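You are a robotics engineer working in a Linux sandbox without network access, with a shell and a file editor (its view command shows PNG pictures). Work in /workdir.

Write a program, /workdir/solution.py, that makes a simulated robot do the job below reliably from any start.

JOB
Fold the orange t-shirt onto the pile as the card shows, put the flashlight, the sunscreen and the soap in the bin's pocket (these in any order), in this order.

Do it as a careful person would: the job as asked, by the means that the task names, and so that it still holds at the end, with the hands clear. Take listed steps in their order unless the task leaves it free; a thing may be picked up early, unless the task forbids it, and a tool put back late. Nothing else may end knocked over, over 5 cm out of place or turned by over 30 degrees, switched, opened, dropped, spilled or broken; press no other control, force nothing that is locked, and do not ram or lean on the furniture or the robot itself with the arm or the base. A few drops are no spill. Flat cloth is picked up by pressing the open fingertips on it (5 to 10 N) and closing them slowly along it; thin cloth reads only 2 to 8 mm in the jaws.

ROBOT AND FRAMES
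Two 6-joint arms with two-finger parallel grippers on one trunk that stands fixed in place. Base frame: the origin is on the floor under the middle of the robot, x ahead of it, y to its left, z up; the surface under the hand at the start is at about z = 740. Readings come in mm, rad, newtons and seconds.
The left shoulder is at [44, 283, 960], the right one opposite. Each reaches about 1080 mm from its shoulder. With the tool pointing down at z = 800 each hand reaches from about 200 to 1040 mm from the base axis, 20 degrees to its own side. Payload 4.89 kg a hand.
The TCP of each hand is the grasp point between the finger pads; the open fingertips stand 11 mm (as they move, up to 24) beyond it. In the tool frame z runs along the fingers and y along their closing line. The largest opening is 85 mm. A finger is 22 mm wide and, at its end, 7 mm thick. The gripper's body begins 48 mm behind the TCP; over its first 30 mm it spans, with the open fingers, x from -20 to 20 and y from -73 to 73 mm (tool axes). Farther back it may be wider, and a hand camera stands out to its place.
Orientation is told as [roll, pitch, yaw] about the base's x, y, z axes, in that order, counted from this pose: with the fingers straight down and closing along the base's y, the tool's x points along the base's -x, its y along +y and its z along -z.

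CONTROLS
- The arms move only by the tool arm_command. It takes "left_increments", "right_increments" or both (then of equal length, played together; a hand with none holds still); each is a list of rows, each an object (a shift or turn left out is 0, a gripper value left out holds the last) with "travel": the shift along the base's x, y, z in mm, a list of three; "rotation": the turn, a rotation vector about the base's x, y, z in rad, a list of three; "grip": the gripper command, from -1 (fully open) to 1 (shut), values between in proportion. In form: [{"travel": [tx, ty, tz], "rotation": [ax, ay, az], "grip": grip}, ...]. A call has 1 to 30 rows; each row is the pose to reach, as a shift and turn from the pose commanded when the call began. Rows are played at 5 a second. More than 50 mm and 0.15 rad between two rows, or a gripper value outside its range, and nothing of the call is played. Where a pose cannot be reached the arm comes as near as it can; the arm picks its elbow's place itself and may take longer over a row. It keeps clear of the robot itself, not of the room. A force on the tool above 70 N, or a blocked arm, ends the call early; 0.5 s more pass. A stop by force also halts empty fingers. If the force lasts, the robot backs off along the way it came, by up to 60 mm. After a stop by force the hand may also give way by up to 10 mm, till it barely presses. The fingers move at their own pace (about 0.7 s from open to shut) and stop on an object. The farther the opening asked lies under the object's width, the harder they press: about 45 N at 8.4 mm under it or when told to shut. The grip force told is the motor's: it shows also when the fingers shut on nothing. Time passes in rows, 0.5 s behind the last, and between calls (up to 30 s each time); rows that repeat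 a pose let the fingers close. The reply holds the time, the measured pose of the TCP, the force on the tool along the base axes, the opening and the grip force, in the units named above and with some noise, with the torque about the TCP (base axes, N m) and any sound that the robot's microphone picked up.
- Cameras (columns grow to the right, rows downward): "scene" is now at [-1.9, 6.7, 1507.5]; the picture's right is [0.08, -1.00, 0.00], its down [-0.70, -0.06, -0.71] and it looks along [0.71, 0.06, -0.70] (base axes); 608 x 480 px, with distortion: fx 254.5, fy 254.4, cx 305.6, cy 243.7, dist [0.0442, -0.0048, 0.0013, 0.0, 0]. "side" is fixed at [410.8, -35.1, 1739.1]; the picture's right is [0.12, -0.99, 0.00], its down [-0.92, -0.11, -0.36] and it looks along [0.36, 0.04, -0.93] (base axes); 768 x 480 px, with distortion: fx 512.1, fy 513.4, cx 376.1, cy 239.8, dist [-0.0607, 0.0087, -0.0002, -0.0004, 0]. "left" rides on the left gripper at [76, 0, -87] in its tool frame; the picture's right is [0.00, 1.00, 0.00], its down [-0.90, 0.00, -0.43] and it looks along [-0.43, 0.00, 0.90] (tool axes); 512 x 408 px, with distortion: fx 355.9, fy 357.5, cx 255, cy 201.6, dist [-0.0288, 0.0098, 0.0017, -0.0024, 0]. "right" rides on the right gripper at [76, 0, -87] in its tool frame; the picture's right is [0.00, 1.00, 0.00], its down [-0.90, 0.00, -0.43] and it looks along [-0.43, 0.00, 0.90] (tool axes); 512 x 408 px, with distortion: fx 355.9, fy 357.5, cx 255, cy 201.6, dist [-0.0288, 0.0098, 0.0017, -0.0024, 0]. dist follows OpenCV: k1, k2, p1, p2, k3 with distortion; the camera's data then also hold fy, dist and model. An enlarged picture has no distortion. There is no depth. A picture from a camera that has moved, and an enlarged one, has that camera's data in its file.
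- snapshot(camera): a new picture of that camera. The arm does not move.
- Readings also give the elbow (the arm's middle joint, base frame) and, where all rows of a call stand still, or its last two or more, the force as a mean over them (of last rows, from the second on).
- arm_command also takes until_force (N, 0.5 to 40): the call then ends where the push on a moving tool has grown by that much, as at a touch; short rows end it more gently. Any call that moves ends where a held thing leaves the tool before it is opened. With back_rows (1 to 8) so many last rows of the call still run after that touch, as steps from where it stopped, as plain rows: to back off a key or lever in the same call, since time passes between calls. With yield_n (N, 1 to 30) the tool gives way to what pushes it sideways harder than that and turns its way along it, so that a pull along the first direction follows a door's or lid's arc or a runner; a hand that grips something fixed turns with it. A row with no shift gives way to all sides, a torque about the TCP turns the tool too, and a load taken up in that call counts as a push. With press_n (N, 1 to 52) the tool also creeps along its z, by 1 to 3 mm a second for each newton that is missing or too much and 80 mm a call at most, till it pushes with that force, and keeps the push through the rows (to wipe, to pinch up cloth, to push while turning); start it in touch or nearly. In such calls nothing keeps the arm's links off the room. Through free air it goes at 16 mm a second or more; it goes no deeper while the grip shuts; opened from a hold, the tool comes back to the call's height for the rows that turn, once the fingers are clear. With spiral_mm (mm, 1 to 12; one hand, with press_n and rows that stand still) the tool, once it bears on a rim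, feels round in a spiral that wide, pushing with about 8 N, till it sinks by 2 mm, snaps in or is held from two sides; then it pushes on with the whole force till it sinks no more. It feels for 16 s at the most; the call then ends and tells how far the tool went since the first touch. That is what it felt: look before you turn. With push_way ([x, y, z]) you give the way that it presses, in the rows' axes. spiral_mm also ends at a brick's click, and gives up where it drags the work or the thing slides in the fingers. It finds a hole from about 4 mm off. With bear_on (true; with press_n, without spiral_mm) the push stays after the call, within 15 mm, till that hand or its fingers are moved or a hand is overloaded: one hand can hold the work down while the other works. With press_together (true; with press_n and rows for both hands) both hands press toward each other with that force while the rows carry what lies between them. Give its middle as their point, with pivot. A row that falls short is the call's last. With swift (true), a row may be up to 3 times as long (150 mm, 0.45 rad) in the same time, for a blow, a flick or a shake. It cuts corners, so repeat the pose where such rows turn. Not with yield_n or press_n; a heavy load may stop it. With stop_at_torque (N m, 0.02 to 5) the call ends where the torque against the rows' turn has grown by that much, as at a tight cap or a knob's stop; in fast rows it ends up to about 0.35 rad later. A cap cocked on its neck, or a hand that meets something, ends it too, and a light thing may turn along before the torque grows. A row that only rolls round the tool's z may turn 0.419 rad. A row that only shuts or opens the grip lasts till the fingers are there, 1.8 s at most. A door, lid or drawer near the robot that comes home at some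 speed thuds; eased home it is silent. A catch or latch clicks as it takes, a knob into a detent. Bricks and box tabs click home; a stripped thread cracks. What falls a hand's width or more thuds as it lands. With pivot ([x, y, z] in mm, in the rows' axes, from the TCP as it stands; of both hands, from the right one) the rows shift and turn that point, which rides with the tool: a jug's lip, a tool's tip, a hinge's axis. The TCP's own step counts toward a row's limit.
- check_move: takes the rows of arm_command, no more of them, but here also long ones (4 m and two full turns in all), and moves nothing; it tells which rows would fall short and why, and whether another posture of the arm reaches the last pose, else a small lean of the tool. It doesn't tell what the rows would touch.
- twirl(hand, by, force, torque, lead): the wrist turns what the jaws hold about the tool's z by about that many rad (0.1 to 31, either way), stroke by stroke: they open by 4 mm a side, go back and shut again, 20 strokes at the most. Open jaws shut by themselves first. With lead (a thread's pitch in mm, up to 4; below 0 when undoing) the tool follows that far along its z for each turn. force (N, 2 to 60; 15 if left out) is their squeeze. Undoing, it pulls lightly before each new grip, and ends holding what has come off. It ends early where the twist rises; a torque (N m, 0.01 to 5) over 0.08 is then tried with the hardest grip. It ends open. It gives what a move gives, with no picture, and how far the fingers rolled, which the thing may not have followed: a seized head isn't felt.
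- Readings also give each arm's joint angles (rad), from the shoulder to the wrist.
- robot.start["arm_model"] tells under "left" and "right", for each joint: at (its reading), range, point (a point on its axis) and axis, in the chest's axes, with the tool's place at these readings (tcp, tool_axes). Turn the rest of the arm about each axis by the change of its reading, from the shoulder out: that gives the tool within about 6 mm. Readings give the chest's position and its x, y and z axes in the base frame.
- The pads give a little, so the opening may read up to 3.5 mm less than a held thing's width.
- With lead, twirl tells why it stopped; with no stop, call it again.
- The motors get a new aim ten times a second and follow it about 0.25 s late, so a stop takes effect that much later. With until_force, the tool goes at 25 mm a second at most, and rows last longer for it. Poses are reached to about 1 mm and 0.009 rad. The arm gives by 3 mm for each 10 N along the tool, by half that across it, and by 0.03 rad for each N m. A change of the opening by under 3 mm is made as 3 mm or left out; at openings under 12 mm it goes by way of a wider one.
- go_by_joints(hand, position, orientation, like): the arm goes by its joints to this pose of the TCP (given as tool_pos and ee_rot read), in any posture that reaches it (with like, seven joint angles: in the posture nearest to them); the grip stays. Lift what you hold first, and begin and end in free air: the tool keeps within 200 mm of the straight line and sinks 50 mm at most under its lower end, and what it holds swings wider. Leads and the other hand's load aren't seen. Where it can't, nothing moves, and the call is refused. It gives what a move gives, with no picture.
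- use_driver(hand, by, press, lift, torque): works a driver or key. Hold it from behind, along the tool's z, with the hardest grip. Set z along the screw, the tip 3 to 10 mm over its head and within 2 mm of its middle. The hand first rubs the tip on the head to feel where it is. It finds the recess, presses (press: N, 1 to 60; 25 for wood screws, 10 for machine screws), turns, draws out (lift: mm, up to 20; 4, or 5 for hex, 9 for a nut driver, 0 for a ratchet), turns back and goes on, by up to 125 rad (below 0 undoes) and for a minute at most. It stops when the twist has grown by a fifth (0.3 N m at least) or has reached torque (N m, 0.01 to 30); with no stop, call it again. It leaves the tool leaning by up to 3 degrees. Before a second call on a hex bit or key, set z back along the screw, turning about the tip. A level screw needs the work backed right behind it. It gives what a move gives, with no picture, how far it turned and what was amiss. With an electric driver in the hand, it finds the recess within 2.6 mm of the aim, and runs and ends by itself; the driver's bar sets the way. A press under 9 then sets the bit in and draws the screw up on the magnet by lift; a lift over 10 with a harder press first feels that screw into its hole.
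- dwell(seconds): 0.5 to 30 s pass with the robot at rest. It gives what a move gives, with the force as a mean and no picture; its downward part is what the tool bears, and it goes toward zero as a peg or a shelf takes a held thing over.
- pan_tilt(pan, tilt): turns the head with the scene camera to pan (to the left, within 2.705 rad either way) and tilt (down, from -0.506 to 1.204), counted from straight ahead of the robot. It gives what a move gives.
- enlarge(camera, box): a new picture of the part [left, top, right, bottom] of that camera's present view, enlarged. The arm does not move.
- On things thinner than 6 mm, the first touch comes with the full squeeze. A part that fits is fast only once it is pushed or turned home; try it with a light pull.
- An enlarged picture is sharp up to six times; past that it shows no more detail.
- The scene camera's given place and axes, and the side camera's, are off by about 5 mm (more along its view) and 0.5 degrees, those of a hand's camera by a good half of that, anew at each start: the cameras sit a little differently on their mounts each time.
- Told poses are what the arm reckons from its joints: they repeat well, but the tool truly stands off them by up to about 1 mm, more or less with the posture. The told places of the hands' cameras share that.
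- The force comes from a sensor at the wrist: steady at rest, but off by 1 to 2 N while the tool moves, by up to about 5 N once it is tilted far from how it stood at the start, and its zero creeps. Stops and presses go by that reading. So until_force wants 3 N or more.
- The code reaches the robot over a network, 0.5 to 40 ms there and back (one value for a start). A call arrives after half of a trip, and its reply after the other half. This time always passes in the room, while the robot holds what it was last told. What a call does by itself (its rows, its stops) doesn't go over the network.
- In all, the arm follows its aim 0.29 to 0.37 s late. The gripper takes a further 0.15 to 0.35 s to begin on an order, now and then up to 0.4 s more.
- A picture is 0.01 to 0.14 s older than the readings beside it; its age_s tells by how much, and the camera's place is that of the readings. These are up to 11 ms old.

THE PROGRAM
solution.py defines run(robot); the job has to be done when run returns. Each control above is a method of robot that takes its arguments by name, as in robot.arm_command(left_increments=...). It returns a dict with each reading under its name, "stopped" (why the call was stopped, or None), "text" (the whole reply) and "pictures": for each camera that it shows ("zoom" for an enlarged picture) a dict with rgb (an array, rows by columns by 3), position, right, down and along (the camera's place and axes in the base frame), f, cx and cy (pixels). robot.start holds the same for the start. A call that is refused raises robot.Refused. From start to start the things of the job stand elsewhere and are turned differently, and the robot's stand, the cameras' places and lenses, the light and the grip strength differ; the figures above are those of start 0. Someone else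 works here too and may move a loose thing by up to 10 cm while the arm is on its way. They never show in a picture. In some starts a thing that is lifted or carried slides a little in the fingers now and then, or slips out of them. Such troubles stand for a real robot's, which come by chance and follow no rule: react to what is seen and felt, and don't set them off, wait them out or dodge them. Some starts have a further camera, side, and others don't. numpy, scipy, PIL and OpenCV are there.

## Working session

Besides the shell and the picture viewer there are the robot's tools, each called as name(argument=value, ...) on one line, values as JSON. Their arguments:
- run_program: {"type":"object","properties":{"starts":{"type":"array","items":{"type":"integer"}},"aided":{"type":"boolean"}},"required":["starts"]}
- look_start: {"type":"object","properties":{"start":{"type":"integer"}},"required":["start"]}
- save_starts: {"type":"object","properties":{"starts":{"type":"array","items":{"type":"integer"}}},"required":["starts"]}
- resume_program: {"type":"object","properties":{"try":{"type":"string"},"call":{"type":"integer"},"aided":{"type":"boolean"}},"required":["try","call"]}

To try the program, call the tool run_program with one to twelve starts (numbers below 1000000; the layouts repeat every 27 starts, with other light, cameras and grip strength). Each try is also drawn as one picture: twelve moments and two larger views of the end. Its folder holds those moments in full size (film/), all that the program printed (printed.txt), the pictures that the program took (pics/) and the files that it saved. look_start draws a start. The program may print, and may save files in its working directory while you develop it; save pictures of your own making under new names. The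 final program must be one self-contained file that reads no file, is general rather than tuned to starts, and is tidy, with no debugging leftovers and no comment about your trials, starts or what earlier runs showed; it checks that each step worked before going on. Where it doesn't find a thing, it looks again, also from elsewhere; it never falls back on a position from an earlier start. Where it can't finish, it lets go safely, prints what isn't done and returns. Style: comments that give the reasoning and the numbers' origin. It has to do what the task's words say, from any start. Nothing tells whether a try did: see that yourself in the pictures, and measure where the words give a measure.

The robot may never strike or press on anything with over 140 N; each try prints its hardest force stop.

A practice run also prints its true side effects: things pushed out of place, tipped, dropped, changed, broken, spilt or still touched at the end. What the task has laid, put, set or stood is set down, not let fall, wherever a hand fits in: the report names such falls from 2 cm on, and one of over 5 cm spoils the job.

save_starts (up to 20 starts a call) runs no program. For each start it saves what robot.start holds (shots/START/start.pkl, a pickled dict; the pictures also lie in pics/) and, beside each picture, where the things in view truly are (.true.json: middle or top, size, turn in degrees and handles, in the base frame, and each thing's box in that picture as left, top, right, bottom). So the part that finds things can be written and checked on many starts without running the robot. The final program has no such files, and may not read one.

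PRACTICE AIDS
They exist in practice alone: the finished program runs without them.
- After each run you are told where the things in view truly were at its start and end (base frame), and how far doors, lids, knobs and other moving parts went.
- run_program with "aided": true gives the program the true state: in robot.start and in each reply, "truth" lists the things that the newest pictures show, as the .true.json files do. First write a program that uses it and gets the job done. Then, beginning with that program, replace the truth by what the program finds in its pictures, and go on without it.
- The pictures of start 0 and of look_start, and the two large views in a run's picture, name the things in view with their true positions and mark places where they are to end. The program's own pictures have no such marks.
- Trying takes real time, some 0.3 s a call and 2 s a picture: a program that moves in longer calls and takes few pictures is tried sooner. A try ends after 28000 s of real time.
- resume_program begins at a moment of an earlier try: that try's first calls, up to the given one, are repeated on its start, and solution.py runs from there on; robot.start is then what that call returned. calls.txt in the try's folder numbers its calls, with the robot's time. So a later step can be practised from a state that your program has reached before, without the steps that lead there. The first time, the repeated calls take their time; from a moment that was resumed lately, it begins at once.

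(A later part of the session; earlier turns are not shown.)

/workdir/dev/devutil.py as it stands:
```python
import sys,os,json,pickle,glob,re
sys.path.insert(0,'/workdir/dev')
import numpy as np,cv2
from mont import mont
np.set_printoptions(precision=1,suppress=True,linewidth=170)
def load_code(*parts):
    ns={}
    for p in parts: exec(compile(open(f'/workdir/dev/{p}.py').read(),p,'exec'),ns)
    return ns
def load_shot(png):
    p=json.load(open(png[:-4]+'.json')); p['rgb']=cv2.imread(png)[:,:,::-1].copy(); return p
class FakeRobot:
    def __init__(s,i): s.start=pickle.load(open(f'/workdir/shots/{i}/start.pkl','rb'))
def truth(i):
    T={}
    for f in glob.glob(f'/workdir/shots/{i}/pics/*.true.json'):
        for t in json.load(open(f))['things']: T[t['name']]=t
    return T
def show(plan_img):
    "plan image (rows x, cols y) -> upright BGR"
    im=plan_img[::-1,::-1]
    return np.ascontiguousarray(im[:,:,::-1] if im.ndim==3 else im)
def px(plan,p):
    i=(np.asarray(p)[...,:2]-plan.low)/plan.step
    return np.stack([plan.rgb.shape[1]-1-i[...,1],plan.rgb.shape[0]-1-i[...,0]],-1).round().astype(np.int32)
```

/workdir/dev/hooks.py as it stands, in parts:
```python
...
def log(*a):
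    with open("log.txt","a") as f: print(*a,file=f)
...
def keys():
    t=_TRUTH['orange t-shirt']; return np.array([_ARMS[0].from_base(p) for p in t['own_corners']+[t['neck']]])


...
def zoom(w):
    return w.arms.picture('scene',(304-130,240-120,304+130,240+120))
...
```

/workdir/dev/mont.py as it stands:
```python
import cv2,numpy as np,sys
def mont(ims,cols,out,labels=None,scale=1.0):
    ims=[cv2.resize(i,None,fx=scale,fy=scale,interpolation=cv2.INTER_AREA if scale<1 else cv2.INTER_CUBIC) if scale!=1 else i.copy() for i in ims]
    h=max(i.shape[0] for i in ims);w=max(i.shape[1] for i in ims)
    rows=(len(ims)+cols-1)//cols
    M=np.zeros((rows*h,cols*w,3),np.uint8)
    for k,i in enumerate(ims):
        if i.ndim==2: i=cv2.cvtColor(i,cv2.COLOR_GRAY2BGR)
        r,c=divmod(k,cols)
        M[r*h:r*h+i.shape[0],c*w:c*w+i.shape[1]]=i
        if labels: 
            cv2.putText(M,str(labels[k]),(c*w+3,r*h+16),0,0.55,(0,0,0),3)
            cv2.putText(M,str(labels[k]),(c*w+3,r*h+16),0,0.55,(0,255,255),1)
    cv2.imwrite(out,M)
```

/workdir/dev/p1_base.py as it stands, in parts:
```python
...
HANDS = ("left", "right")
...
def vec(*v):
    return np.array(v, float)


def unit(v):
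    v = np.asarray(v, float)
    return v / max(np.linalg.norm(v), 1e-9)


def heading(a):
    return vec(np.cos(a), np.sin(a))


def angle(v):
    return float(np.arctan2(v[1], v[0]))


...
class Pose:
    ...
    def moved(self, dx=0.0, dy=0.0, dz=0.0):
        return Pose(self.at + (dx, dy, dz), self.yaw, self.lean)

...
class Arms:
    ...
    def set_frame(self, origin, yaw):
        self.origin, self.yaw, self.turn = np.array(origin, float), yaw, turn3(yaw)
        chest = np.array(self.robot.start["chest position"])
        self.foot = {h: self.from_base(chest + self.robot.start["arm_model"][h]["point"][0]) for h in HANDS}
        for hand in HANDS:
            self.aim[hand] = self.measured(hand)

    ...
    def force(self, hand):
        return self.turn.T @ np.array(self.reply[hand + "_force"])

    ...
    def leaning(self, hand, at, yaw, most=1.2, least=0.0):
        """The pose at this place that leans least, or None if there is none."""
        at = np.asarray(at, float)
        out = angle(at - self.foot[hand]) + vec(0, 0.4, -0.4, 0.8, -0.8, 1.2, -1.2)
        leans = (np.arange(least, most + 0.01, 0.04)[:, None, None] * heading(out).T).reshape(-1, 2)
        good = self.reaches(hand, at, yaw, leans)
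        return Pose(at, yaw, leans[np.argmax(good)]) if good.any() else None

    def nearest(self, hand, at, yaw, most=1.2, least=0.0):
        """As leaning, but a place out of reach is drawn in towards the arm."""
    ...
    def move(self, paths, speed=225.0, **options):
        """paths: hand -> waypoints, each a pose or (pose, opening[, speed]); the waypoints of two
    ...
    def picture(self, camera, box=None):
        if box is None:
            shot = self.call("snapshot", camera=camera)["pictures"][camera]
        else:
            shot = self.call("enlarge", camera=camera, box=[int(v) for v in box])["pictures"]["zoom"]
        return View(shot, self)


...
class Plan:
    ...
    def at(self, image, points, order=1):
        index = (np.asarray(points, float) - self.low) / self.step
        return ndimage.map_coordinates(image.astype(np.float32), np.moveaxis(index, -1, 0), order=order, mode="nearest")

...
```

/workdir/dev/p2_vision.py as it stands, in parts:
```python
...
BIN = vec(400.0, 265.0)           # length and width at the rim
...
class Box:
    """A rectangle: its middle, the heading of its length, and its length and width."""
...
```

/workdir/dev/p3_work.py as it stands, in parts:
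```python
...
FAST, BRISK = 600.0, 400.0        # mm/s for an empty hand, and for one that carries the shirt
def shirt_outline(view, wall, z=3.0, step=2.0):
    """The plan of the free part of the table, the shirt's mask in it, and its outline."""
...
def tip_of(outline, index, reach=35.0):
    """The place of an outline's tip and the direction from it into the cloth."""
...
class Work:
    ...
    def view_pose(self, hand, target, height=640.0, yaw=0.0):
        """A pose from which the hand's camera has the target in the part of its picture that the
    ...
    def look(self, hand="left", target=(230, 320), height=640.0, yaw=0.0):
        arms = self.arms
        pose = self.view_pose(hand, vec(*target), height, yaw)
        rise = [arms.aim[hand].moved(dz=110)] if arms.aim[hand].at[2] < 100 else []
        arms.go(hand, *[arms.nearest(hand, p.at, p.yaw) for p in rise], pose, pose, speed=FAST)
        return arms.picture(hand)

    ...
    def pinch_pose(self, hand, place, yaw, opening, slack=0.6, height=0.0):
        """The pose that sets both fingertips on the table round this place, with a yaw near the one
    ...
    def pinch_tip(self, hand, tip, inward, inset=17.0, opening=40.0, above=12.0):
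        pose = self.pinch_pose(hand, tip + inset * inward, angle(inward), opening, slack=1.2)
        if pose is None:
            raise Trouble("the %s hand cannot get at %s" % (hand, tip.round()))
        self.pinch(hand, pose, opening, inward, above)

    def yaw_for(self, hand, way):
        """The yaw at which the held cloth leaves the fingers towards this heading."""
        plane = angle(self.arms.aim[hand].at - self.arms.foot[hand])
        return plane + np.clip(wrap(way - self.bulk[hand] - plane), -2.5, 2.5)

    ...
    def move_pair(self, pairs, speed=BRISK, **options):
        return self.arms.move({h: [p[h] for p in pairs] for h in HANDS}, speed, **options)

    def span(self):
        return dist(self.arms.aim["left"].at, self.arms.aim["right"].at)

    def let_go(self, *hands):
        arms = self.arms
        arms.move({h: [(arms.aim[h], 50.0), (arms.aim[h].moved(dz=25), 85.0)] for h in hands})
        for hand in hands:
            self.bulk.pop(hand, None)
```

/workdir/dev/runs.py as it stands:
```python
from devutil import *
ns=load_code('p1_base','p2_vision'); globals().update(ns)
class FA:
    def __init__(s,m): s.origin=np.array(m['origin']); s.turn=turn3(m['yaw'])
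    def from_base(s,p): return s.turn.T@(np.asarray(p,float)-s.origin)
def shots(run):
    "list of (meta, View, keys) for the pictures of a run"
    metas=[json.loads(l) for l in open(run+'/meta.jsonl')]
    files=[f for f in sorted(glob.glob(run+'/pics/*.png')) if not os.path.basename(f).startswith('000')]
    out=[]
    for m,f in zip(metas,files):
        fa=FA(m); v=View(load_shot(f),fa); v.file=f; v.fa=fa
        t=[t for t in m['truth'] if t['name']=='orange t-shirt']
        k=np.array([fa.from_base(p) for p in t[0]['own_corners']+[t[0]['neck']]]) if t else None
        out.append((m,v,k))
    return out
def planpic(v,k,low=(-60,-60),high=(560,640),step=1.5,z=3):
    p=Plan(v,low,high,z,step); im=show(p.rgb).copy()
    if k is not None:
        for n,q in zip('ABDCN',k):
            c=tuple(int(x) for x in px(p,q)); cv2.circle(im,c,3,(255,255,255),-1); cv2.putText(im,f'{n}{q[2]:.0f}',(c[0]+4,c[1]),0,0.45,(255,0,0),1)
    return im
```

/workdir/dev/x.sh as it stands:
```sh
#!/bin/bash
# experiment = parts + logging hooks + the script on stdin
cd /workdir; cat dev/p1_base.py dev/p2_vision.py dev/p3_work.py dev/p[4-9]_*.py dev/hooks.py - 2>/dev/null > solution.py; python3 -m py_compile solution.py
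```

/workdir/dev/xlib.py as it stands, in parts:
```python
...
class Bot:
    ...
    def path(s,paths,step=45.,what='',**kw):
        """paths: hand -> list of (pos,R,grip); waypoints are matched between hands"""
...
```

```bash
cd /workdir; for s in 0 1 2 3 4 5 7 8 9 13 14 17; do echo == $s; grep -E "^(tip|span|B |pinched|x0|swing|pressed|frame)" runs/008_start$s/log.txt | sed -e 's/^frame.*variant/variant/' -e 's/pinched \(.\)[a-z]* \[[^]]*\] \([0-9.]*\).*/p\1 \2/' -e 's/\(\.[0-9]\)[0-9]*/\1/g' | tr '\n' ';' | cut -c1-330; echo; grep TRUTH runs/008_start$s/log.txt | tail -n +7 | cut -c9-160 | sed 's/\.0//g'; grep -E "TEXT|STOP [^t]" runs/008_start$s/log.txt | head -2| cut -c1-260; done
```

```text
== 0
variant 0 0 1;pl 3.1;tip [88. 30.] len 430.0 to keys [  6.2  94.9 315.2 221.7 407.1];pr 3.6;B tip [250. 156.] from A 257.5 to keys [268.7   3.2 339.1 132.5 362.4];pl 3.6;span 289.0;x0 310;pl 2.7;

 [[69, 47, 466], [80, 373, 468], [105, 356, 125], [7, 130, 202], [8, 185, 105]] 0.13 486
 [[-14, 142, -254], [-10, 428, -193], [168, 386, 26], [69, 178, 1], [195, 205, 3]] 0.43 26
 [[-2, 175, 2], [14, 360, 12], [365, 377, 22], [285, 203, 1], [445, 239, 2]] 0.71 27
== 1
variant 0 1 3;pl 4.5;tip [70. 50.] len 418.2 to keys [  6.3  83.2 292.  198.9 405.6];pr 4.5;B tip [264. 152.] from A 268.7 to keys [282.9   8.6 278.4 139.6 371.9];pl 4.0;span 295.0;x0 380;pressed [-1.4  0.2  1.5];

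 [[67, 45, 475], [70, 379, 468], [102, 359, 125], [-3, 186, 208], [26, 176, 96]] 0.13 485
 [[-27, 128, -120], [-12, 387, -72], [279, 426, 13], [142, 184, 1], [311, 187, 3]] 0.61 28
 [[10, 107, 4], [44, 381, 8], [381, 453, 5], [274, 195, 1], [446, 212, 2]] 0.76 28
== 2
variant 1 1 3;pl 4.3;tip [96. 42.] len 416.0 to keys [  4.5  95.  308.2 213.8 402.9];pr 4.1;B tip [264. 172.] from A 277.3 to keys [288.7   2.9 262.1 120.7 352.7];pl 2.3;span 295.0;x0 310;swing rows 5 took 1.5;

 [[69, 51, 469], [76, 381, 470], [102, 374, 136], [-4, 142, 191], [53, 189, 89]] 0.13 483
 [[301, 83, 196], [306, 404, 205], [299, 395, 1], [266, 151, 14], [213, 205, 2]] 0.28 221
 [[-39, 384, -738], [-91, 506, -733], [-262, 434, -739], [-289, 191, -738], [-246, 222, -738]] 0.42 -688
[30] arm_ move_pair<main real=598 t=62.2 L[-196.  388.   44.] y1.6 l0.84 F[ 0.6 -0.5  0.6] w2.3 R[-203.  100.   36.] y1.6 l0.00 F[ 0.4  1.2 -0.2] w3.5 TEXT left : row 19 (row 19: the arm would meet the robot's body; short by 13.0 mm and 0.122 rad)
[32] arm_ main real=627 t=65.1 L[-196.  388.   98.] y1.6 l0.84 F[0.5 0.4 0. ] w85.3 R[-203.  100.  161.] y1.6 l0.00 F[0.7 0.1 0.5] w85.3 TEXT left : row 1 (row 1: the arm would meet the robot's body; short by 70.0 mm and 0.0 rad)
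== 3
variant 2 0 1;pl 4.4;tip [94. 24.] len 433.7 to keys [  6.1  87.6 296.5 260.6 420. ];pr 3.6;B tip [264. 152.] from A 268.9 to keys [278.9   8.2 353.  152.2 386.5];pl 2.3;span 295.0;x0 290;swing rows 7 took 1.7;

 [[69, 49, 469], [71, 376, 466], [101, 374, 134], [45, 195, 190], [56, 179, 91]] 0.14 486
 [[281, 81, 197], [280, 400, 203], [258, 369, 1], [271, 219, 6], [184, 199, 2]] 0.3 222
 [[-81, 30, -732], [-146, 279, -713], [-356, 408, -735], [-372, 176, -739], [-309, 170, -738]] 0.48 -683
[30] arm_ move_pair<main real=584 t=58.4 L[-216.  387.   55.] y1.6 l0.70 F[0.4 0.6 0.4] w2.3 R[-218.  100.   52.] y1.6 l0.00 F[-0.3  1.1 -0.4] w3.6 TEXT left : row 17 (row 17: the arm would meet the robot's body; short by 4.0 mm and 0.035 rad)
[31] arm_ let_go<main real=608 t=60.2 L[-216.  387.   55.] y1.6 l0.70 F[0.8 2.  0.5] w85.3 R[-218.  100.   77.] y1.6 l0.00 F[ 0.   0.  -0.7] w85.3 TEXT left : row 2 (row 2: the arm would meet the robot's body; short by 25.0 mm and 0.0 rad)
== 4
variant 1 0 1;pl 3.6;tip [98. 60.] len 398.4 to keys [  3.5 110.  299.1 188.8 381.7];pr 3.9;B tip [262. 164.] from A 271.7 to keys [280.4   5.4 304.1 121.5 343.3];pl 3.3;span 294.7;x0 400;swing rows 5 took 2.0;

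 [[70, 52, 468], [80, 374, 467], [121, 358, 130], [-16, 129, 195], [32, 178, 92]] 0.13 484
 [[392, 84, 198], [400, 397, 205], [372, 379, 1], [350, 150, 19], [293, 192, 2]] 0.31 220
 [[177, 267, -738], [74, 385, -718], [-237, 220, -732], [67, 27, -731], [-113, 93, -738]] 0.65 -700
== 5
variant 2 1 1;pl 4.4;tip [82. 46.] len 417.3 to keys [  4.7 102.1 301.4 227.2 393.9];pr 3.9;B tip [258. 166.] from A 269.1 to keys [282.7   6.2 274.8 129.6 355.4];pl 3.2;span 295.0;x0 410;swing rows 7 took 2.5;pressed [-2.8  3.2  3.2];

 [[67, 51, 473], [71, 379, 468], [90, 374, 125], [42, 203, 190], [59, 168, 90]] 0.13 484
 [[396, 81, 200], [402, 403, 203], [364, 387, 1], [387, 226, 6], [295, 192, 2]] 0.32 219
 [[105, 154, -739], [69, 407, -738], [-64, 368, -739], [55, 189, -689], [-101, 123, -738]] 0.44 -689
 [[105, 154, -739], [69, 407, -738], [-64, 368, -739], [55, 189, -689], [-101, 123, -738]] 0.44 -689
[36] arm_ main real=665 t=77.7 L[ 28. 141. -24.] y0.7 l0.39 F[-2.8  3.2  3.2] w86.5 STOP stopped in row 8 (left hand): the force on the tool passed its limit at 70 N (the readings are from after the stop); the commanded pose is now the mea
[37] arm_ main real=666 t=78.5 L[ 28. 141.   5.] y0.7 l0.40 F[1.2 0.2 0.1] w84.9 STOP stopped in row 1 (left hand): the held thing left the tool; the commanded pose is now the measured one
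== 7
variant 0 1 1;pl 3.6;tip [154.  80.] len 363.1 to keys [  8.9  96.7 276.7 148.8 341. ];pr 4.3;B tip [282. 126.] from A 275.6 to keys [286.9   4.2 292.8  98.  344.8];pl 4.0;span 295.0;x0 260;pressed [-3.2  4.5  3.7];

 [[70, 46, 475], [78, 377, 471], [88, 371, 126], [59, 50, 159], [85, 181, 71]] 0.12 483
 [[251, 253, -738], [169, 371, -728], [-177, 281, -735], [107, -36, -730], [-88, 87, -738]] 0.76 -709
 [[251, 253, -738], [169, 371, -728], [-177, 281, -735], [107, -36, -730], [-88, 87, -738]] 0.76 -709
[33] arm_ main real=562 t=63.9 L[ 37. 103. -23.] y0.6 l0.48 F[-3.2  4.5  3.7] w86.0 STOP stopped in row 8 (left hand): the force on the tool passed its limit at 70 N (the readings are from after the stop); the commanded pose is now the mea
== 8
variant 1 0 3;pl 5.2;tip [108.  46.] len 408.3 to keys [  7.5  95.3 297.8 207.  397.1];pr 4.4;B tip [266. 154.] from A 271.0 to keys [286.5   6.2 315.7 128.8 356.5];pl 5.2;span 294.7;x0 270;swing rows 5 took 1.1;

 [[67, 41, 467], [70, 373, 472], [101, 348, 119], [58, 211, 191], [42, 155, 83]] 0.11 483
 [[259, 73, 194], [260, 397, 207], [232, 386, 1], [255, 236, 5], [155, 166, 2]] 0.28 221
 [[-150, -15, -736], [-279, 209, -673], [-316, 332, -739], [-292, 167, -704], [-326, 136, -738]] 0.28 -657
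== 9
variant 2 1 1;pl 3.6;tip [122.  60.] len 390.7 to keys [  5.9 100.4 275.9 179.  372. ];pr 3.9;B tip [256. 140.] from A 256.8 to keys [271.9   4.8 299.4 121.7 351.8];pl 3.1;span 288.8;x0 300;swing rows 7 took 1.6;pressed [ 0.7 -0.2 -1.4];

 [[66, 45, 476], [70, 365, 485], [77, 371, 126], [14, 87, 180], [54, 176, 85]] 0.11 498
 [[284, 75, 202], [289, 388, 223], [224, 395, 1], [283, 94, 24], [165, 190, 2]] 0.35 230
 [[-179, 143, -738], [-147, 365, -713], [-245, 454, -737], [-343, 60, -734], [-306, 256, -738]] 0.36 -677
 [[-179, 143, -738], [-147, 365, -713], [-245, 454, -737], [-343, 60, -734], [-306, 256, -738]] 0.36 -677
[34] arm_ main real=574 t=61.8 L[-245.  256.  128.] y-0.0 l0.26 F[ 0.5 -0.4 -1.1] w85.3 TEXT left : row 5 (row 5: the arm would meet the robot's body; short by 80.0 mm and 0.035 rad)
[35] arm_ main real=576 t=62.7 L[-245.  256.  127.] y-0.0 l0.26 F[ 0.6  0.  -0.8] w85.3 TEXT left : row 1 (row 1: the arm would meet the robot's body; short by 38.0 mm and 0.0 rad)
== 13
variant 2 0 3;pl 4.4;tip [90. 58.] len 403.2 to keys [  2.1  96.  299.7 202.  384.2];pr 4.0;B tip [268. 160.] from A 275.3 to keys [287.6   4.6 266.6 128.1 343.8];pl 2.0;span 294.7;x0 260;swing rows 7 took 2.6;

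 [[70, 46, 462], [73, 377, 467], [79, 374, 133], [18, 122, 192], [35, 188, 101]] 0.13 486
 [[253, 78, 193], [251, 401, 202], [228, 407, 1], [258, 93, 15], [153, 197, 2]] 0.31 223
 [[-141, 238, -737], [-178, 425, -730], [-310, 438, -739], [-413, 144, -731], [-356, 307, -738]] 0.44 -690
== 14
variant 1 1 1;pl 4.4;tip [104.  64.] len 392.6 to keys [  3.8 103.2 281.9 198.7 369.8];pr 4.4;B tip [266. 142.] from A 266.9 to keys [281.5   3.3 249.3 139.6 355. ];pl 3.3;span 291.7;x0 200;swing rows 5 took 1.1;pressed [-4.5 -0.1  1.6];

 [[67, 42, 461], [70, 370, 478], [94, 367, 127], [57, 96, 203], [18, 196, 102]] 0.13 484
 [[188, 74, 191], [190, 393, 217], [195, 398, 1], [272, 175, 3], [96, 221, 25]] 0.27 223
 [[-282, 267, -738], [-301, 448, -728], [-50, 479, -735], [-215, 161, -739], [-124, 356, -738]] 0.41 -680
 [[-282, 267, -738], [-301, 448, -728], [-50, 479, -735], [-215, 161, -739], [-124, 356, -738]] 0.41 -680
[30] arm_ move_pair<main real=584 t=61.5 L[-248.  384.  104.] y1.6 l0.01 F[ 0.  -2.3  0. ] w3.3 R[-238.  102.  106.] y-1.6 l0.06 F[-0.   2.7  0. ] w4.0 TEXT left : row 11 (row 11: the arm would meet the other arm; short by 17.0 mm and 0.0 rad) | right : row 11
[36] arm_ main real=625 t=73.4 L[ -5. 362. -24.] y-0.0 l0.20 F[-4.5 -0.1  1.6] w85.6 STOP stopped in row 10 (left hand): the force on the tool passed its limit at 76 N (the readings are from after the stop); the commanded pose is now the me
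== 17
variant 0 0 1;pl 3.5;tip [76. 24.] len 439.9 to keys [  3.  100.2 327.3 250.9 419.1];pr 4.1;B tip [264. 172.] from A 277.7 to keys [291.6   9.6 340.4 125.  366.7];pl 3.2;span 295.0;x0 270;

 [[68, 46, 473], [73, 380, 468], [101, 374, 139], [38, 98, 183], [40, 189, 90]] 0.14 486
 [[151, 156, -738], [147, 417, -737], [-99, 370, -739], [29, 59, -725], [-145, 175, -738]] 0.58 -694
```

```bash
cd /workdir; python3 - <<'E'
import sys; sys.path.insert(0,'dev')
from runs import *
ims=[];lab=[]
for s in (0,1,2,3,17):
    S=shots(f'runs/008_start{s}')
    for m,v,k in S[4:]:
        im=v.rgb[:,:,::-1]
        if m['cam']=='zoom': im=cv2.resize(im,(433,400))
        else: im=planpic(v,k,(-80,-60),(560,633),1.6)
        ims.append(im); lab.append(f"{s} n{m['n']}")
    while len(ims)%5: ims.append(ims[-1]*0); lab.append('')
mont(ims,5,'view/a.png',lab,0.9)
E
```

```text
(no output)
```

View /workdir/view/a.png

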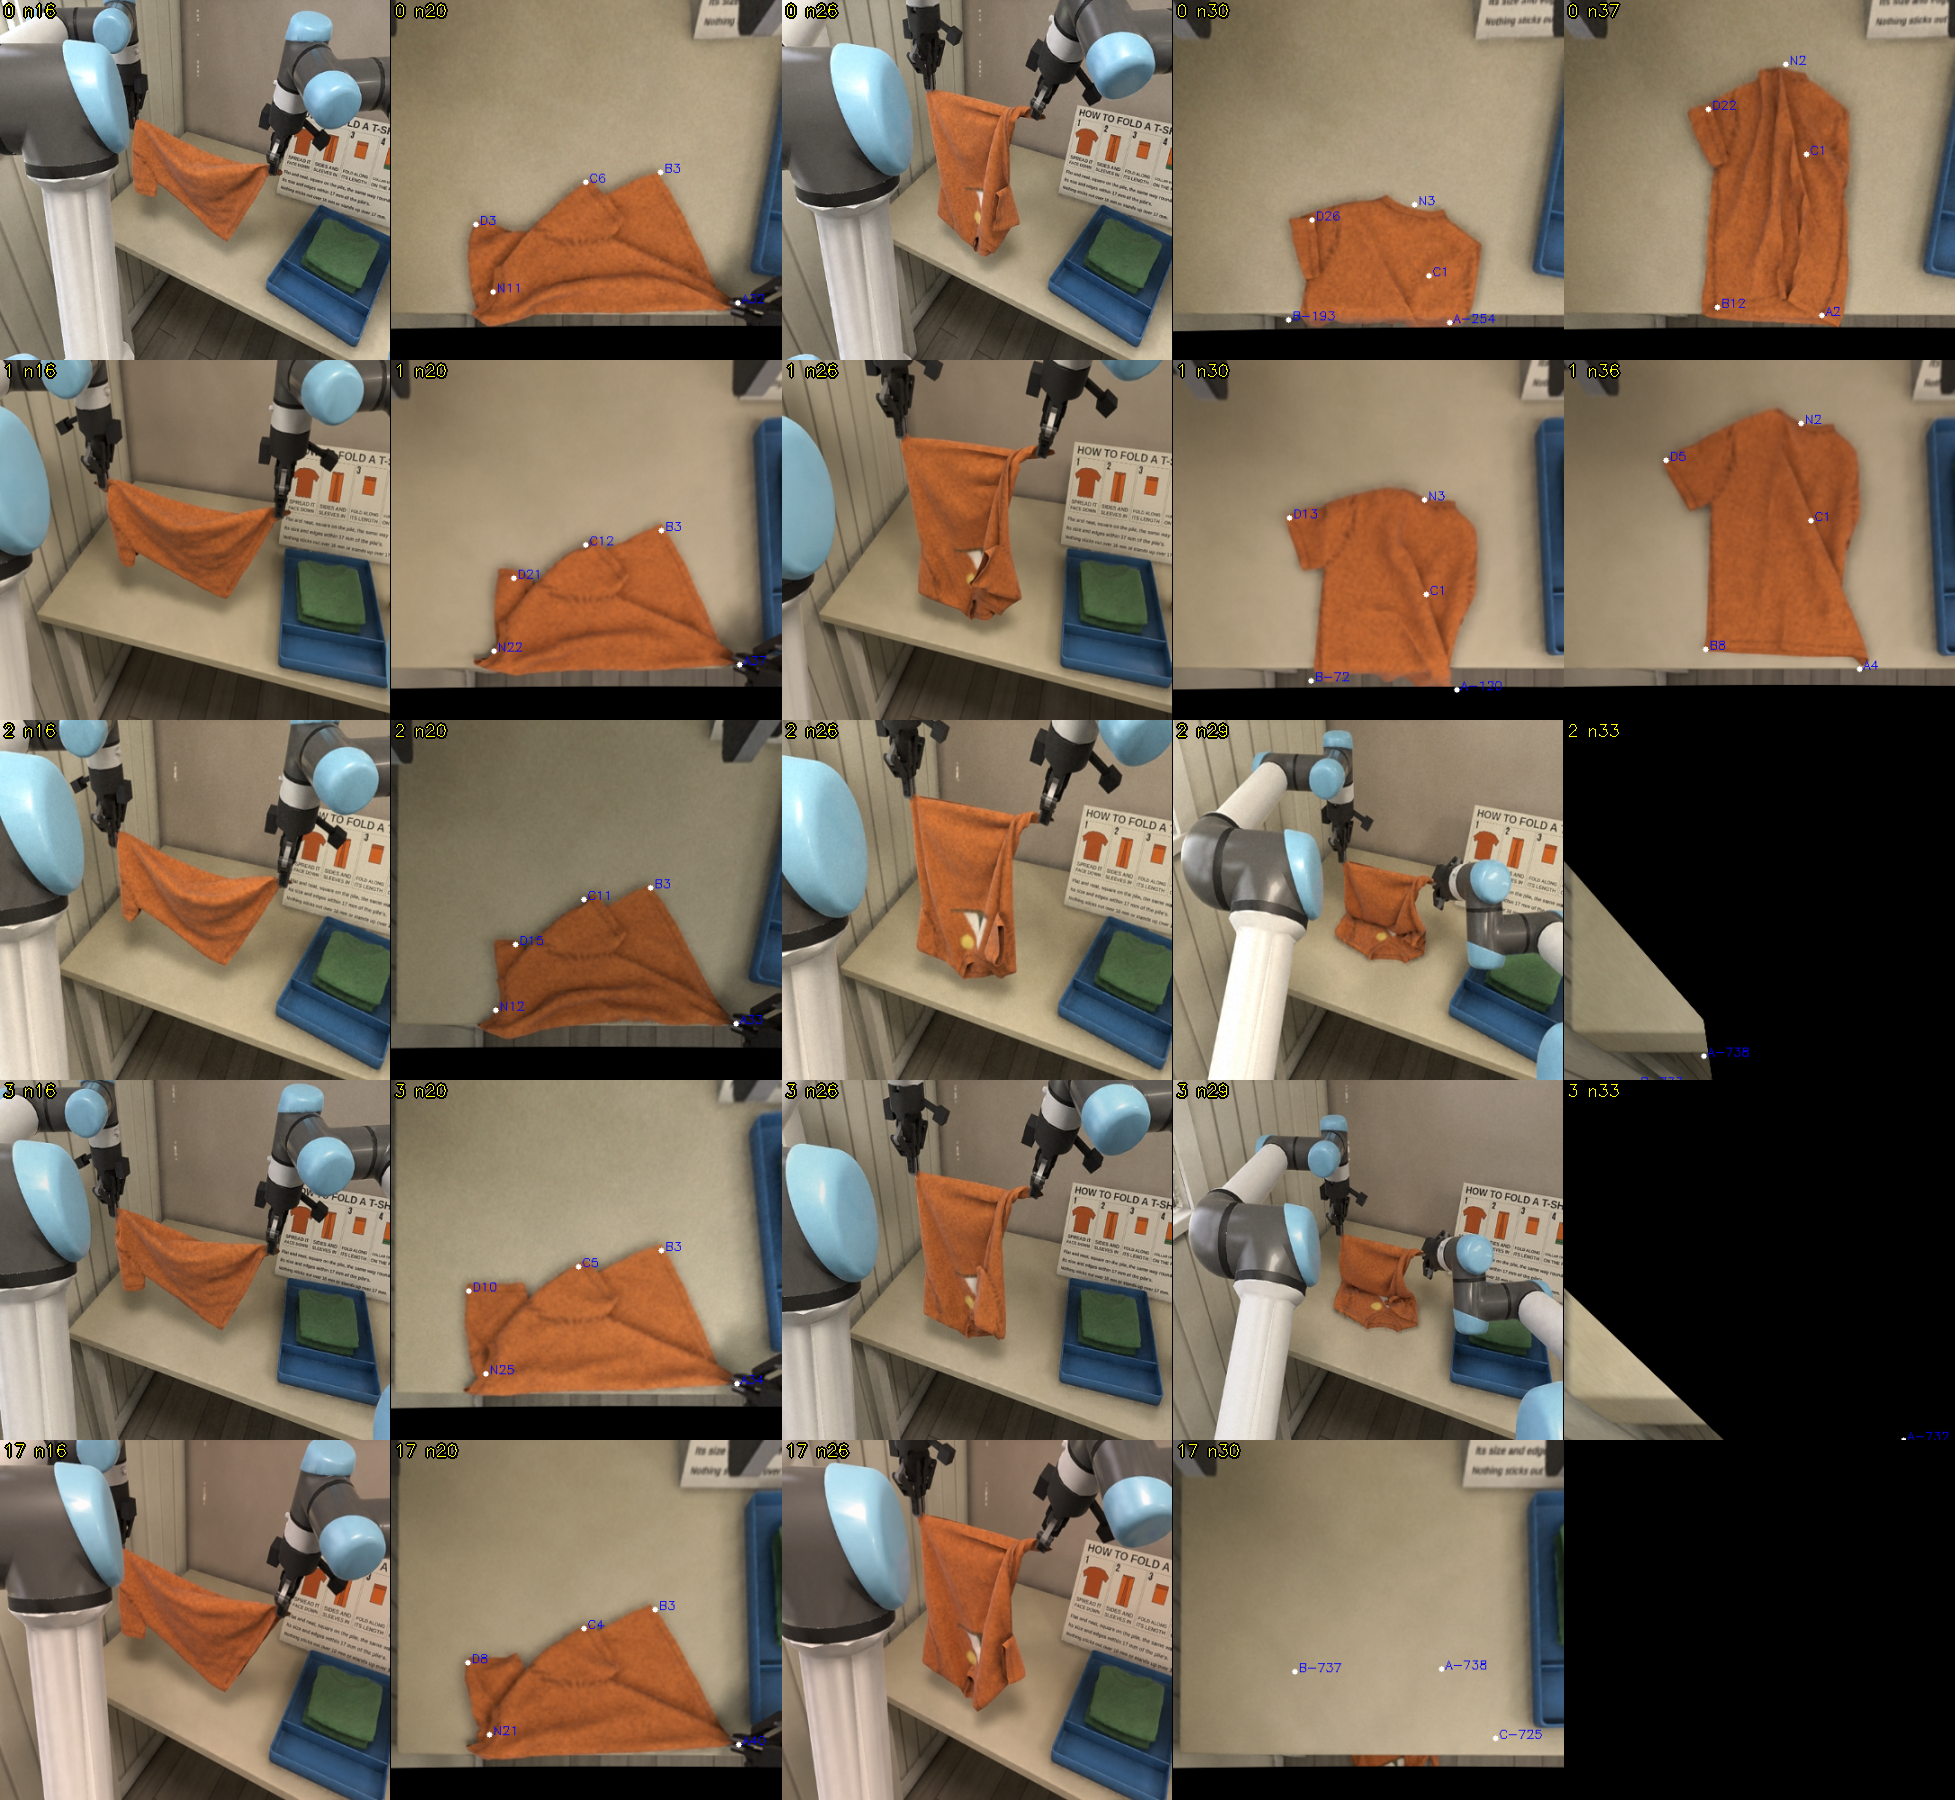

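```bash
cd /workdir; head -c 1500 runs/008_start0/calls.txt | tr '\n' ';'; echo; sed -n '8,45p' runs/008_start0/log.txt | grep -v TRUTH | cut -c1-170; python3 - <<'E'
import cv2,glob,sys
sys.path.insert(0,'dev')
from mont import mont
ims=[]
for s in (0,2,13):
    f=sorted(glob.glob(f'runs/008_start{s}/pics/*zoom.png'))[1]; im=cv2.imread(f); print(im.shape); h,w=im.shape[:2]
    ims.append(im[int(h*.05):int(h*.8),int(w*.22):int(w*.8)])
mont(ims,3,'view/a.png')
E
```

```text
1 2.7 s arm_command;2 2.7 s snapshot;3 2.7 s snapshot;4 4.1 s pan_tilt;5 4.1 s snapshot;6 7.1 s arm_command;7 9.3 s arm_command;8 10.7 s arm_command;9 15.6 s arm_command;10 17.0 s arm_command;11 17.1 s snapshot;12 18.8 s arm_command;13 20.2 s arm_command;14 25.9 s arm_command;15 27.9 s arm_command;16 27.9 s enlarge;17 32.0 s arm_command;18 33.7 s arm_command;19 35.7 s arm_command;20 35.7 s snapshot;21 37.8 s arm_command;22 39.2 s arm_command;23 44.9 s arm_command;24 48.4 s arm_command;25 52.8 s arm_command;26 52.8 s enlarge;27 58.9 s arm_command;28 60.7 s arm_command;29 63.5 s arm_command;30 63.5 s snapshot;31 66.4 s arm_command;32 67.9 s arm_command;33 73.5 s arm_command;34 76.6 s arm_command;35 78.4 s arm_command;36 81.4 s arm_command;37 81.4 s snapshot;
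[5] snap picture<main real=7 t=4.1
[6] arm_ pinch<pinch_tip<main real=10 t=7.1 L[304. 291.  29.] y-1.0 l0.00 F[ 0.2 -0.5  0.1] w39.7
[7] arm_ pinch<pinch_tip<main real=20 t=9.3 L[303. 291.  -1.] y-1.0 l0.00 F[ 0.1 -0.6  1.3] w39.7 STOP touch
[8] arm_ pinch<pinch_tip<main real=30 t=10.7 L[303. 291.   1.] y-1.0 l0.00 F[-0.4 -0.2  4.7] w3.1
pinched left [302.8 291.   -2.1] 3.1 [-0.4 -0.2  4.7]
[9] arm_ main real=81 t=15.6 L[236. 434.  60.] y-2.0 l0.00 F[-0.1 -0.9  0. ] w3.1
[10] arm_ look<main real=100 t=17.0 R[ 27.  47. 330.] y0.6 l0.14 F[0.3 0.4 0.4] w85.3
[11] snap picture<look<main real=102 t=17.0
tip [88. 30.] len 430.09842711509776 to keys [  6.2  94.9 315.2 221.7 407.1]
[12] arm_ pinch<pinch_tip<main real=127 t=18.8 R[89. 47. 12.] y1.5 l0.00 F[0.1 0.5 0.7] w39.7
[13] arm_ pinch<pinch_tip<main real=145 t=20.2 R[89. 47.  1.] y1.5 l0.00 F[-0.3 -0.1  2.3] w39.9 STOP touch
[14] arm_ pinch<pinch_tip<main real=209 t=25.9 R[89. 48.  2.] y1.5 l0.00 F[-0.4  0.   4.7] w3.6
pinched right [89.2 47.2 -0.8] 3.6 [-0.4  0.   4.7]
[15] arm_ move_pair<main real=232 t=27.9 L[100. 447. 341.] y-1.6 l0.00 F[ 0.4 -0.6  0. ] w3.1 R[ 99.  20. 340.] y1.6 l0.20 F[ 0.7  0.8 -0.6] w3.6
[16] enla picture<zoom<main real=234 t=27.9
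[17] arm_ move_pair<main real=272 t=32.0 L[ 20. 468.  36.] y-1.6 l0.01 F[ 0.6 -0.  -0.2] w3.1 R[20. 40. 35.] y1.6 l0.45 F[ 1.5  0.7 -1. ] w3.6
[18] arm_ let_go<main real=286 t=33.7 L[ 20. 467.  60.] y-1.6 l0.00 F[ 0.2 -0.2  0. ] w85.3
[19] arm_ look<main real=304 t=35.7 L[ 59. 320. 536.] y0.0 l0.08 F[ 0.   0.2 -0.3] w85.3
[20] snap picture<look<main real=305 t=35.7
B tip [250. 156.] from A 257.59658382827985 to keys [268.7   3.2 339.1 132.5 362.4]
[21] arm_ pinch<pinch_tip<main real=329 t=37.8 L[234. 163.  12.] y-0.4 l0.00 F[0.7 0.4 0. ] w39.9
[22] arm_ pinch<pinch_tip<main real=346 t=39.2 L[235. 163.   2.] y-0.4 l0.00 F[0.  0.4 1.9] w40.3 STOP touch
[23] arm_ pinch<pinch_tip<main real=407 t=44.9 L[235. 163.   3.] y-0.4 l0.01 F[-0.2  0.1  4.1] w3.6
pinched left [234.9 162.6   0.2] 3.6 [-0.2  0.1  4.1]
[24] arm_ move_pair<main real=446 t=48.4 L[ 70. 275. 470.] y1.6 l0.00 F[ 0.8 -0.4 -0.1] w3.6 R[ 69.  70. 470.] y1.6 l0.50 F[ 1.5  0.9 -2.3] w3.6
[25] arm_ main real=476 t=52.8 L[ 70. 359. 469.] y1.6 l0.01 F[-0.2 -2.8 -0.2] w3.6 STOP touch
span 289.02620203580375
[26] enla picture<zoom<main real=478 t=52.8
x0 310
[27] arm_ move_pair<main real=539 t=58.9 L[-101.  382.   21.] y1.6 l0.00 F[ 0.5 -2.1  0.1] w3.6 R[-101.  102.   19.] y1.6 l0.01 F[0.  1.8 0.6] w3.1
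[28] arm_ let_go<main real=563 t=60.7 L[-101.  382.   46.] y1.6 l0.00 F[ 0.1 -0.8 -0.6] w85.3 R[-101.  101.   45.] y1.6 l0.01 F[0.1 0.1 0.3] w84.8
[29] arm_ main real=580 t=63.5 L[ 57. 261. 536.] y0.0 l0.08 F[-0.2 -0.2 -0.3] w85.3 R[  58. -298.  400.] y0.0 l0.01 F[0.4 0.3 0. ] w84.8
[30] snap picture<main real=581 t=63.5
(480, 608, 3)
(480, 608, 3)
(480, 608, 3)
```

View /workdir/view/a.png

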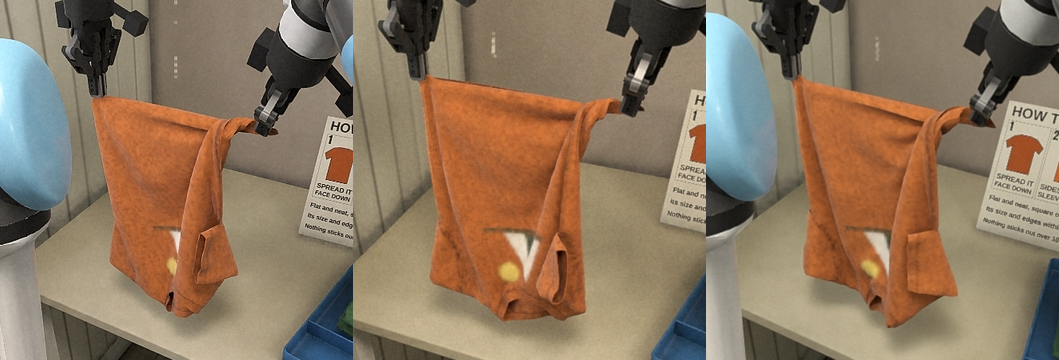

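```bash
cd /workdir; cat >> dev/hooks.py <<'E'
def resumed(robot,run,bulk={}):
    "a Work set up as in an earlier try"
    import pickle
    s=int(_re.search(r'start(\d+)',run).group(1))
    st=pickle.load(open(f'/workdir/shots/{s%27}/start.pkl','rb'))
    for k in ('arm_model','chest position'):
        if k not in robot.start: robot.start[k]=st[k]
    if 'left_tool_pos' not in robot.start: robot.start.update(robot.dwell(seconds=0.5))
    m=_json.loads(open(f'/workdir/runs/{run}/meta.jsonl').readlines()[-1])
    b=_re.search(r'bin \[ *(\S+) +(\S+) *\] (\S+)',open(f'/workdir/runs/{run}/log.txt').read())
    w=Work(robot); w.arms.set_frame(m['origin'],m['yaw']); w.arms.wall=m['wall']
    w.bin=Box([float(b.group(1)),float(b.group(2))],float(b.group(3)),BIN); w.bulk=dict(bulk)
    log('frame',w.arms.origin,'bin',w.bin.middle,w.bin.yaw,'resumed',run,[w.arms.aim[h].yaw for h in HANDS])
    return w
E
cat > dev/e4.py <<'E'

def both(w,x,y,z,span,most=1.45,least=0.,line=np.pi/2,out=0.):
    A=w.arms
    r=A.leaning('right',(x,y,z),w.yaw_for('right',line-out),most,least)
    l=A.leaning('left',(*(vec(x,y)+span*heading(line)),z),w.yaw_for('left',line-np.pi+out),most)
    return {'left':l,'right':r} if r and l else None
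def near_both(w,x,y,z,span,**k):
    while not both(w,x,y,z,span,**k): x+=-10 if x>0 else 10
    return both(w,x,y,z,span,**k)
def lift(w):
    A=w.arms
    return {h:A.nearest(h,A.aim[h].at+(0,0,90),A.aim[h].yaw,least=np.linalg.norm(A.aim[h].lean)) for h in HANDS}
def main(robot):
    w=resumed(robot,'008_start0'); A=w.arms
    w.bulk={'right':np.pi/2-A.aim['right'].yaw,'left':-np.pi/2-A.aim['left'].yaw}
    s=w.span(); line=1.35
    w.move_pair([near_both(w,x,40,z,s,line=line,least=l) for x,z,l in ((50,290,.2),(50,290,.2),(90,220,.3),(170,140,.5),(250,70,.7))],300)
    A.go('left',A.aim['left'].moved(dx=30,dz=-45))
    w.let_go('left')
    plan,mask,out=shirt_outline(w.look(),A.wall)
    k=int(np.argmax(out@heading(line+np.pi/2+0.4))); tip,inw=tip_of(out,k)
    log('B tip',tip,'to keys',np.linalg.norm(keys()[:,:2]-tip,axis=1))
    w.pinch_tip('left',tip,inw)
    p=near_both(w,100,70,470,245,least=0.3,out=0.8)
    w.move_pair([lift(w),p,p,p]); zoom(w)
    for o,s in ((0.,245),(1.4,245),(2.0,245),(0.8,265)):
        p=near_both(w,100,70,470,s,least=0.3,out=o); w.move_pair([p,p,p]); log('out',o,s); zoom(w)
    s=255; line=1.3
    p=near_both(w,440,50,430,s,out=.8,line=line); x0=p['right'].at[0]; log('x0',x0)
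    w.move_pair([p]*4,225); zoom(w)
    w.move_pair([near_both(w,x0-b,y,z,s,out=.8,line=l) for b,y,z,l in ((5,52,385,1.3),(40,60,345,1.33),(130,85,255,1.42),(230,100,160,1.5),(320,105,80,1.57),(390,105,15,1.57))],225)
    w.let_go(*HANDS)
    A.move({'right':[A.aim['right'].moved(dz=100),A.nearest('right',(60,-300,400),0.)],'left':[A.aim['left'].moved(dz=100),w.view_pose('left',vec(230,260))]},FAST)
    A.picture('left')
    K=keys(); n=K[4,:2]; ax=unit(vec(1,0))
    if n[0]>100 and K[4,2]>-5:
        go=vec(470-n[0],270-n[1])
        p=w.pinch_pose('left',n-22*ax,angle(ax),85.,slack=0.1,height=-13); e=A.nearest('left',p.at+(*go,0),p.yaw); p.lean=e.lean
        A.go('left',(p.moved(dz=70),85.),(p.moved(dz=14),85.,200),speed=FAST); A.go('left',p.moved(dz=-10),until_force=4)
        a=A.aim['left'].moved(dz=-1); A.go('left',a,a.moved(*go),speed=120); log('pressed',A.force('left')); A.go('left',A.aim['left'].moved(dz=30))
        w.look(target=(230,260)); A.picture('left',(60,0,452,312))
E
dev/x.sh < dev/e4.py
```

```text
(no output)
```

resume_program(try="008_start0", call=15, aided=true)

```text
start 0: the program ran to its end; ended at 79 s after 31 calls; force stops 0; side effects: none; picture: runs/009_start0/film.png
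truly, at the start (base frame, mm): orange t-shirt middle [921.0, 360.0, 766.0], its own corners (two of the hem, then the upper outer ends) [[939.0, 356.0, 741.0], [899.0, 409.0, 741.0], [873.0, 443.0, 745.0], [995.0, 295.0, 741.0]], the middle of its top edge [908.0, 475.0, 741.0], 24% lying open; flashlight middle [763.0, -334.0, 755.0], turned -36.0 degrees; bin's pocket top [674.0, 46.0, 744.0], turned 170.0 degrees; sunscreen middle [883.0, -295.0, 787.0], turned -111.0 degrees; soap middle [758.0, -204.0, 754.0], turned -84.0 degrees
truly, at the end (base frame, mm): orange t-shirt middle [823.0, 439.0, 745.0], its own corners (two of the hem, then the upper outer ends) [[609.0, 265.0, 750.0], [581.0, 562.0, 755.0], [899.0, 603.0, 741.0], [959.0, 341.0, 758.0]], the middle of its top edge [1027.0, 460.0, 742.0], 91% lying open; flashlight middle [763.0, -334.0, 755.0], turned -36.0 degrees; bin's pocket top [674.0, 46.0, 744.0], turned 170.0 degrees; sunscreen middle [883.0, -295.0, 787.0], turned -111.0 degrees; soap middle [758.0, -204.0, 754.0], turned -84.0 degrees
```

```bash
cd /workdir; grep -vE "snap|enla" runs/009_start0/log.txt | sed 's/\.0,/,/g;s/\.0\]/]/g' | cut -c1-190; ls runs/009_start0/pics | grep png | tr '\n' ' '; cat > dev/sheet.py <<'E'
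from runs import *
def sheet(runs,cols=5,first=0,scale=0.9,low=(-80,-60),high=(560,633),step=1.6,only=None):
    ims=[];lab=[]
    for r in runs:
        S=shots('/workdir/runs/'+r)[first:]
        if only: S=[S[i] for i in only if -len(S)<=i<len(S)]
        for m,v,k in S:
            if v.position[0]<-400 and v.position[2]>700: im=cv2.resize(v.rgb[:,:,::-1],(int((high[1]-low[1])/step),int((high[0]-low[0])/step)))
            else: im=planpic(v,k,low,high,step)
            ims.append(im); lab.append(f"{r.split('start')[1]} n{m['n']}")
    mont(ims,cols,'/workdir/view/a.png',lab,scale)
E
cd dev; python3 -c "
from sheet import *
sheet(['009_start0'])"
```

```text
frame [565.6 188.6 740. ] bin [ 248.9 -165.4] -0.17549019845326191 resumed 008_start0 [-1.5739865846422987, 1.5676830671041877]
[1] arm_ move_pair<main real=195 t=30.6 L[344. 458.  69.] y-1.8 l0.00 F[-0.2 -0.4 -0.2] w3.1 R[250.  40.  69.] y1.4 l0.70 F[ 3.1  0.9 -2.3] w3.6
[2] arm_ main real=205 t=31.8 L[374. 457.  24.] y-1.8 l0.00 F[-0.  -0.1 -0.1] w3.1
[3] arm_ let_go<main real=220 t=33.7 L[374. 457.  50.] y-1.8 l0.00 F[0.2 0.4 0.1] w85.3
[4] arm_ look<main real=236 t=35.9 L[ 59. 320. 535.] y0.0 l0.08 F[ 0.1  0.4 -0.2] w85.3
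   TRUTH [[245, 18, 63], [75, 171, 2], [213, 463, 1], [189, 276, 1], [360, 439, 2]] 0.52 90.0
B tip [ 70. 172.] to keys [233.7   5.  323.9 158.1 394.2]
[6] arm_ pinch<pinch_tip<main real=253 t=38.0 L[ 87. 177.  11.] y0.3 l0.00 F[0.3 0.4 0.1] w40.3
[7] arm_ pinch<pinch_tip<main real=267 t=39.5 L[ 88. 177.   1.] y0.3 l0.00 F[ 0.1 -0.   2.4] w40.3 STOP touch
[8] arm_ pinch<pinch_tip<main real=313 t=45.1 L[ 87. 177.   3.] y0.3 l0.00 F[ 0.5 -0.7  5.1] w2.7
pinched left [ 87.7 176.7  -0.5] 2.7 [ 0.5 -0.7  5.1]
[9] arm_ move_pair<main real=334 t=47.8 L[ 98. 315. 469.] y-0.8 l0.01 F[ 0.2  0.3 -0.2] w2.7 R[ 99.  70. 469.] y0.8 l0.54 F[ 1.9  1.2 -2.4] w3.6
   TRUTH [[82, 53, 463], [90, 323, 479], [147, 336, 127], [169, 47, 162], [133, 167, 74]] 0.2 489.0
[11] arm_ move_pair<main real=349 t=49.7 L[ 99. 315. 470.] y-1.6 l0.00 F[ 0.5 -0.7 -0.4] w2.7 R[100.  70. 470.] y1.6 l0.54 F[ 2.4  0.9 -2.1] w3.6
out 0.0 245
   TRUTH [[100, 46, 466], [99, 325, 479], [101, 338, 128], [150, 105, 153], [95, 175, 70]] 0.16 486.0
[13] arm_ move_pair<main real=370 t=52.2 L[ 99. 315. 470.] y-0.2 l0.00 F[ 0.3 -0.2 -0.4] w2.3 R[100.  70. 470.] y0.2 l0.54 F[ 1.9  1.2 -2.1] w3.6
out 1.4 245
   TRUTH [[74, 66, 465], [87, 317, 479], [95, 334, 124], [160, 54, 152], [125, 169, 70]] 0.17 488.0
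[15] arm_ move_pair<main real=383 t=53.9 L[ 99. 315. 469.] y0.4 l0.00 F[-0.  -0.5 -0.3] w2.3 R[100.  70. 469.] y-0.4 l0.54 F[ 2.1  0.9 -2.3] w3.6
out 2.0 245
   TRUTH [[75, 80, 471], [87, 309, 479], [91, 335, 123], [138, 14, 149], [129, 175, 69]] 0.16 485.0
[17] arm_ move_pair<main real=401 t=56.2 L[ 99. 335. 469.] y-0.8 l0.00 F[-0.  -0.6 -0.4] w2.3 R[100.  71. 469.] y0.8 l0.54 F[ 2.3  1.1 -2.2] w3.1
out 0.8 265
   TRUTH [[82, 53, 462], [90, 343, 479], [93, 348, 124], [171, 50, 155], [111, 180, 71]] 0.16 488.0
x0 340.0
[19] arm_ move_pair<main real=421 t=59.3 L[407. 295. 429.] y-1.0 l0.48 F[-0.6 -0.3 -1.3] w2.3 R[340.  50. 429.] y0.5 l1.24 F[ 7.   2.5 -3.2] w3.1
   TRUTH [[327, 45, 408], [396, 305, 436], [388, 308, 88], [383, 64, 121], [360, 133, 39]] 0.15 452.0
[21] arm_ move_pair<main real=455 t=63.8 L[-51. 360.  15.] y-0.8 l0.00 F[ 0.6 -0.3  0.2] w2.3 R[-50. 105.  15.] y0.8 l0.01 F[ 0.4 -0.5  0.8] w3.1
[22] arm_ let_go<main real=467 t=66.2 L[-51. 360.  40.] y-0.8 l0.00 F[-0.1 -0.1 -0.6] w85.3 R[-50. 105.  40.] y0.8 l0.01 F[-0.1  0.4 -0.4] w84.8
[23] arm_ main real=475 t=69.0 L[ 58. 261. 535.] y-0.0 l0.08 F[-0.1 -0.6  0.2] w85.3 R[  60. -300.  399.] y0.0 l0.01 F[-0.3  0.3  0.8] w84.8
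   TRUTH [[-9, 77, -86], [-10, 368, -71], [260, 373, 1], [275, 95, 18], [353, 204, 3]] 0.77 30.0
[25] arm_ main real=486 t=72.0 L[330. 204.   1.] y-0.0 l0.16 F[-0.6 -0.5 -0.2] w85.3
[26] arm_ main real=495 t=73.4 L[331. 204.  -9.] y-0.0 l0.16 F[-0.7  0.2  1.3] w85.3 STOP touch
[27] arm_ main real=510 t=75.4 L[447. 270.  -9.] y0.0 l0.15 F[-0.9 -0.7  2.7] w85.3
pressed [-0.9 -0.7  2.7]
[28] arm_ main real=515 t=76.3 L[447. 270.  20.] y-0.0 l0.16 F[-0.2 -0.1 -0.6] w85.3
[29] arm_ look<main real=517 t=78.5 L[ 58. 261. 535.] y0.0 l0.08 F[ 0.   0.1 -0.3] w85.3
   TRUTH [[44, 76, 10], [17, 373, 15], [335, 413, 1], [394, 151, 18], [462, 270, 2]] 0.91 29.0
   TRUTH [[44, 76, 10], [17, 373, 15], [335, 413, 1], [394, 151, 18], [462, 270, 2]] 0.91 29.0
025_left.png 032_zoom.png 034_zoom.png 037_zoom.png 039_zoom.png 041_zoom.png 044_zoom.png 049_left.png 057_left.png 058_zoom.png 
```

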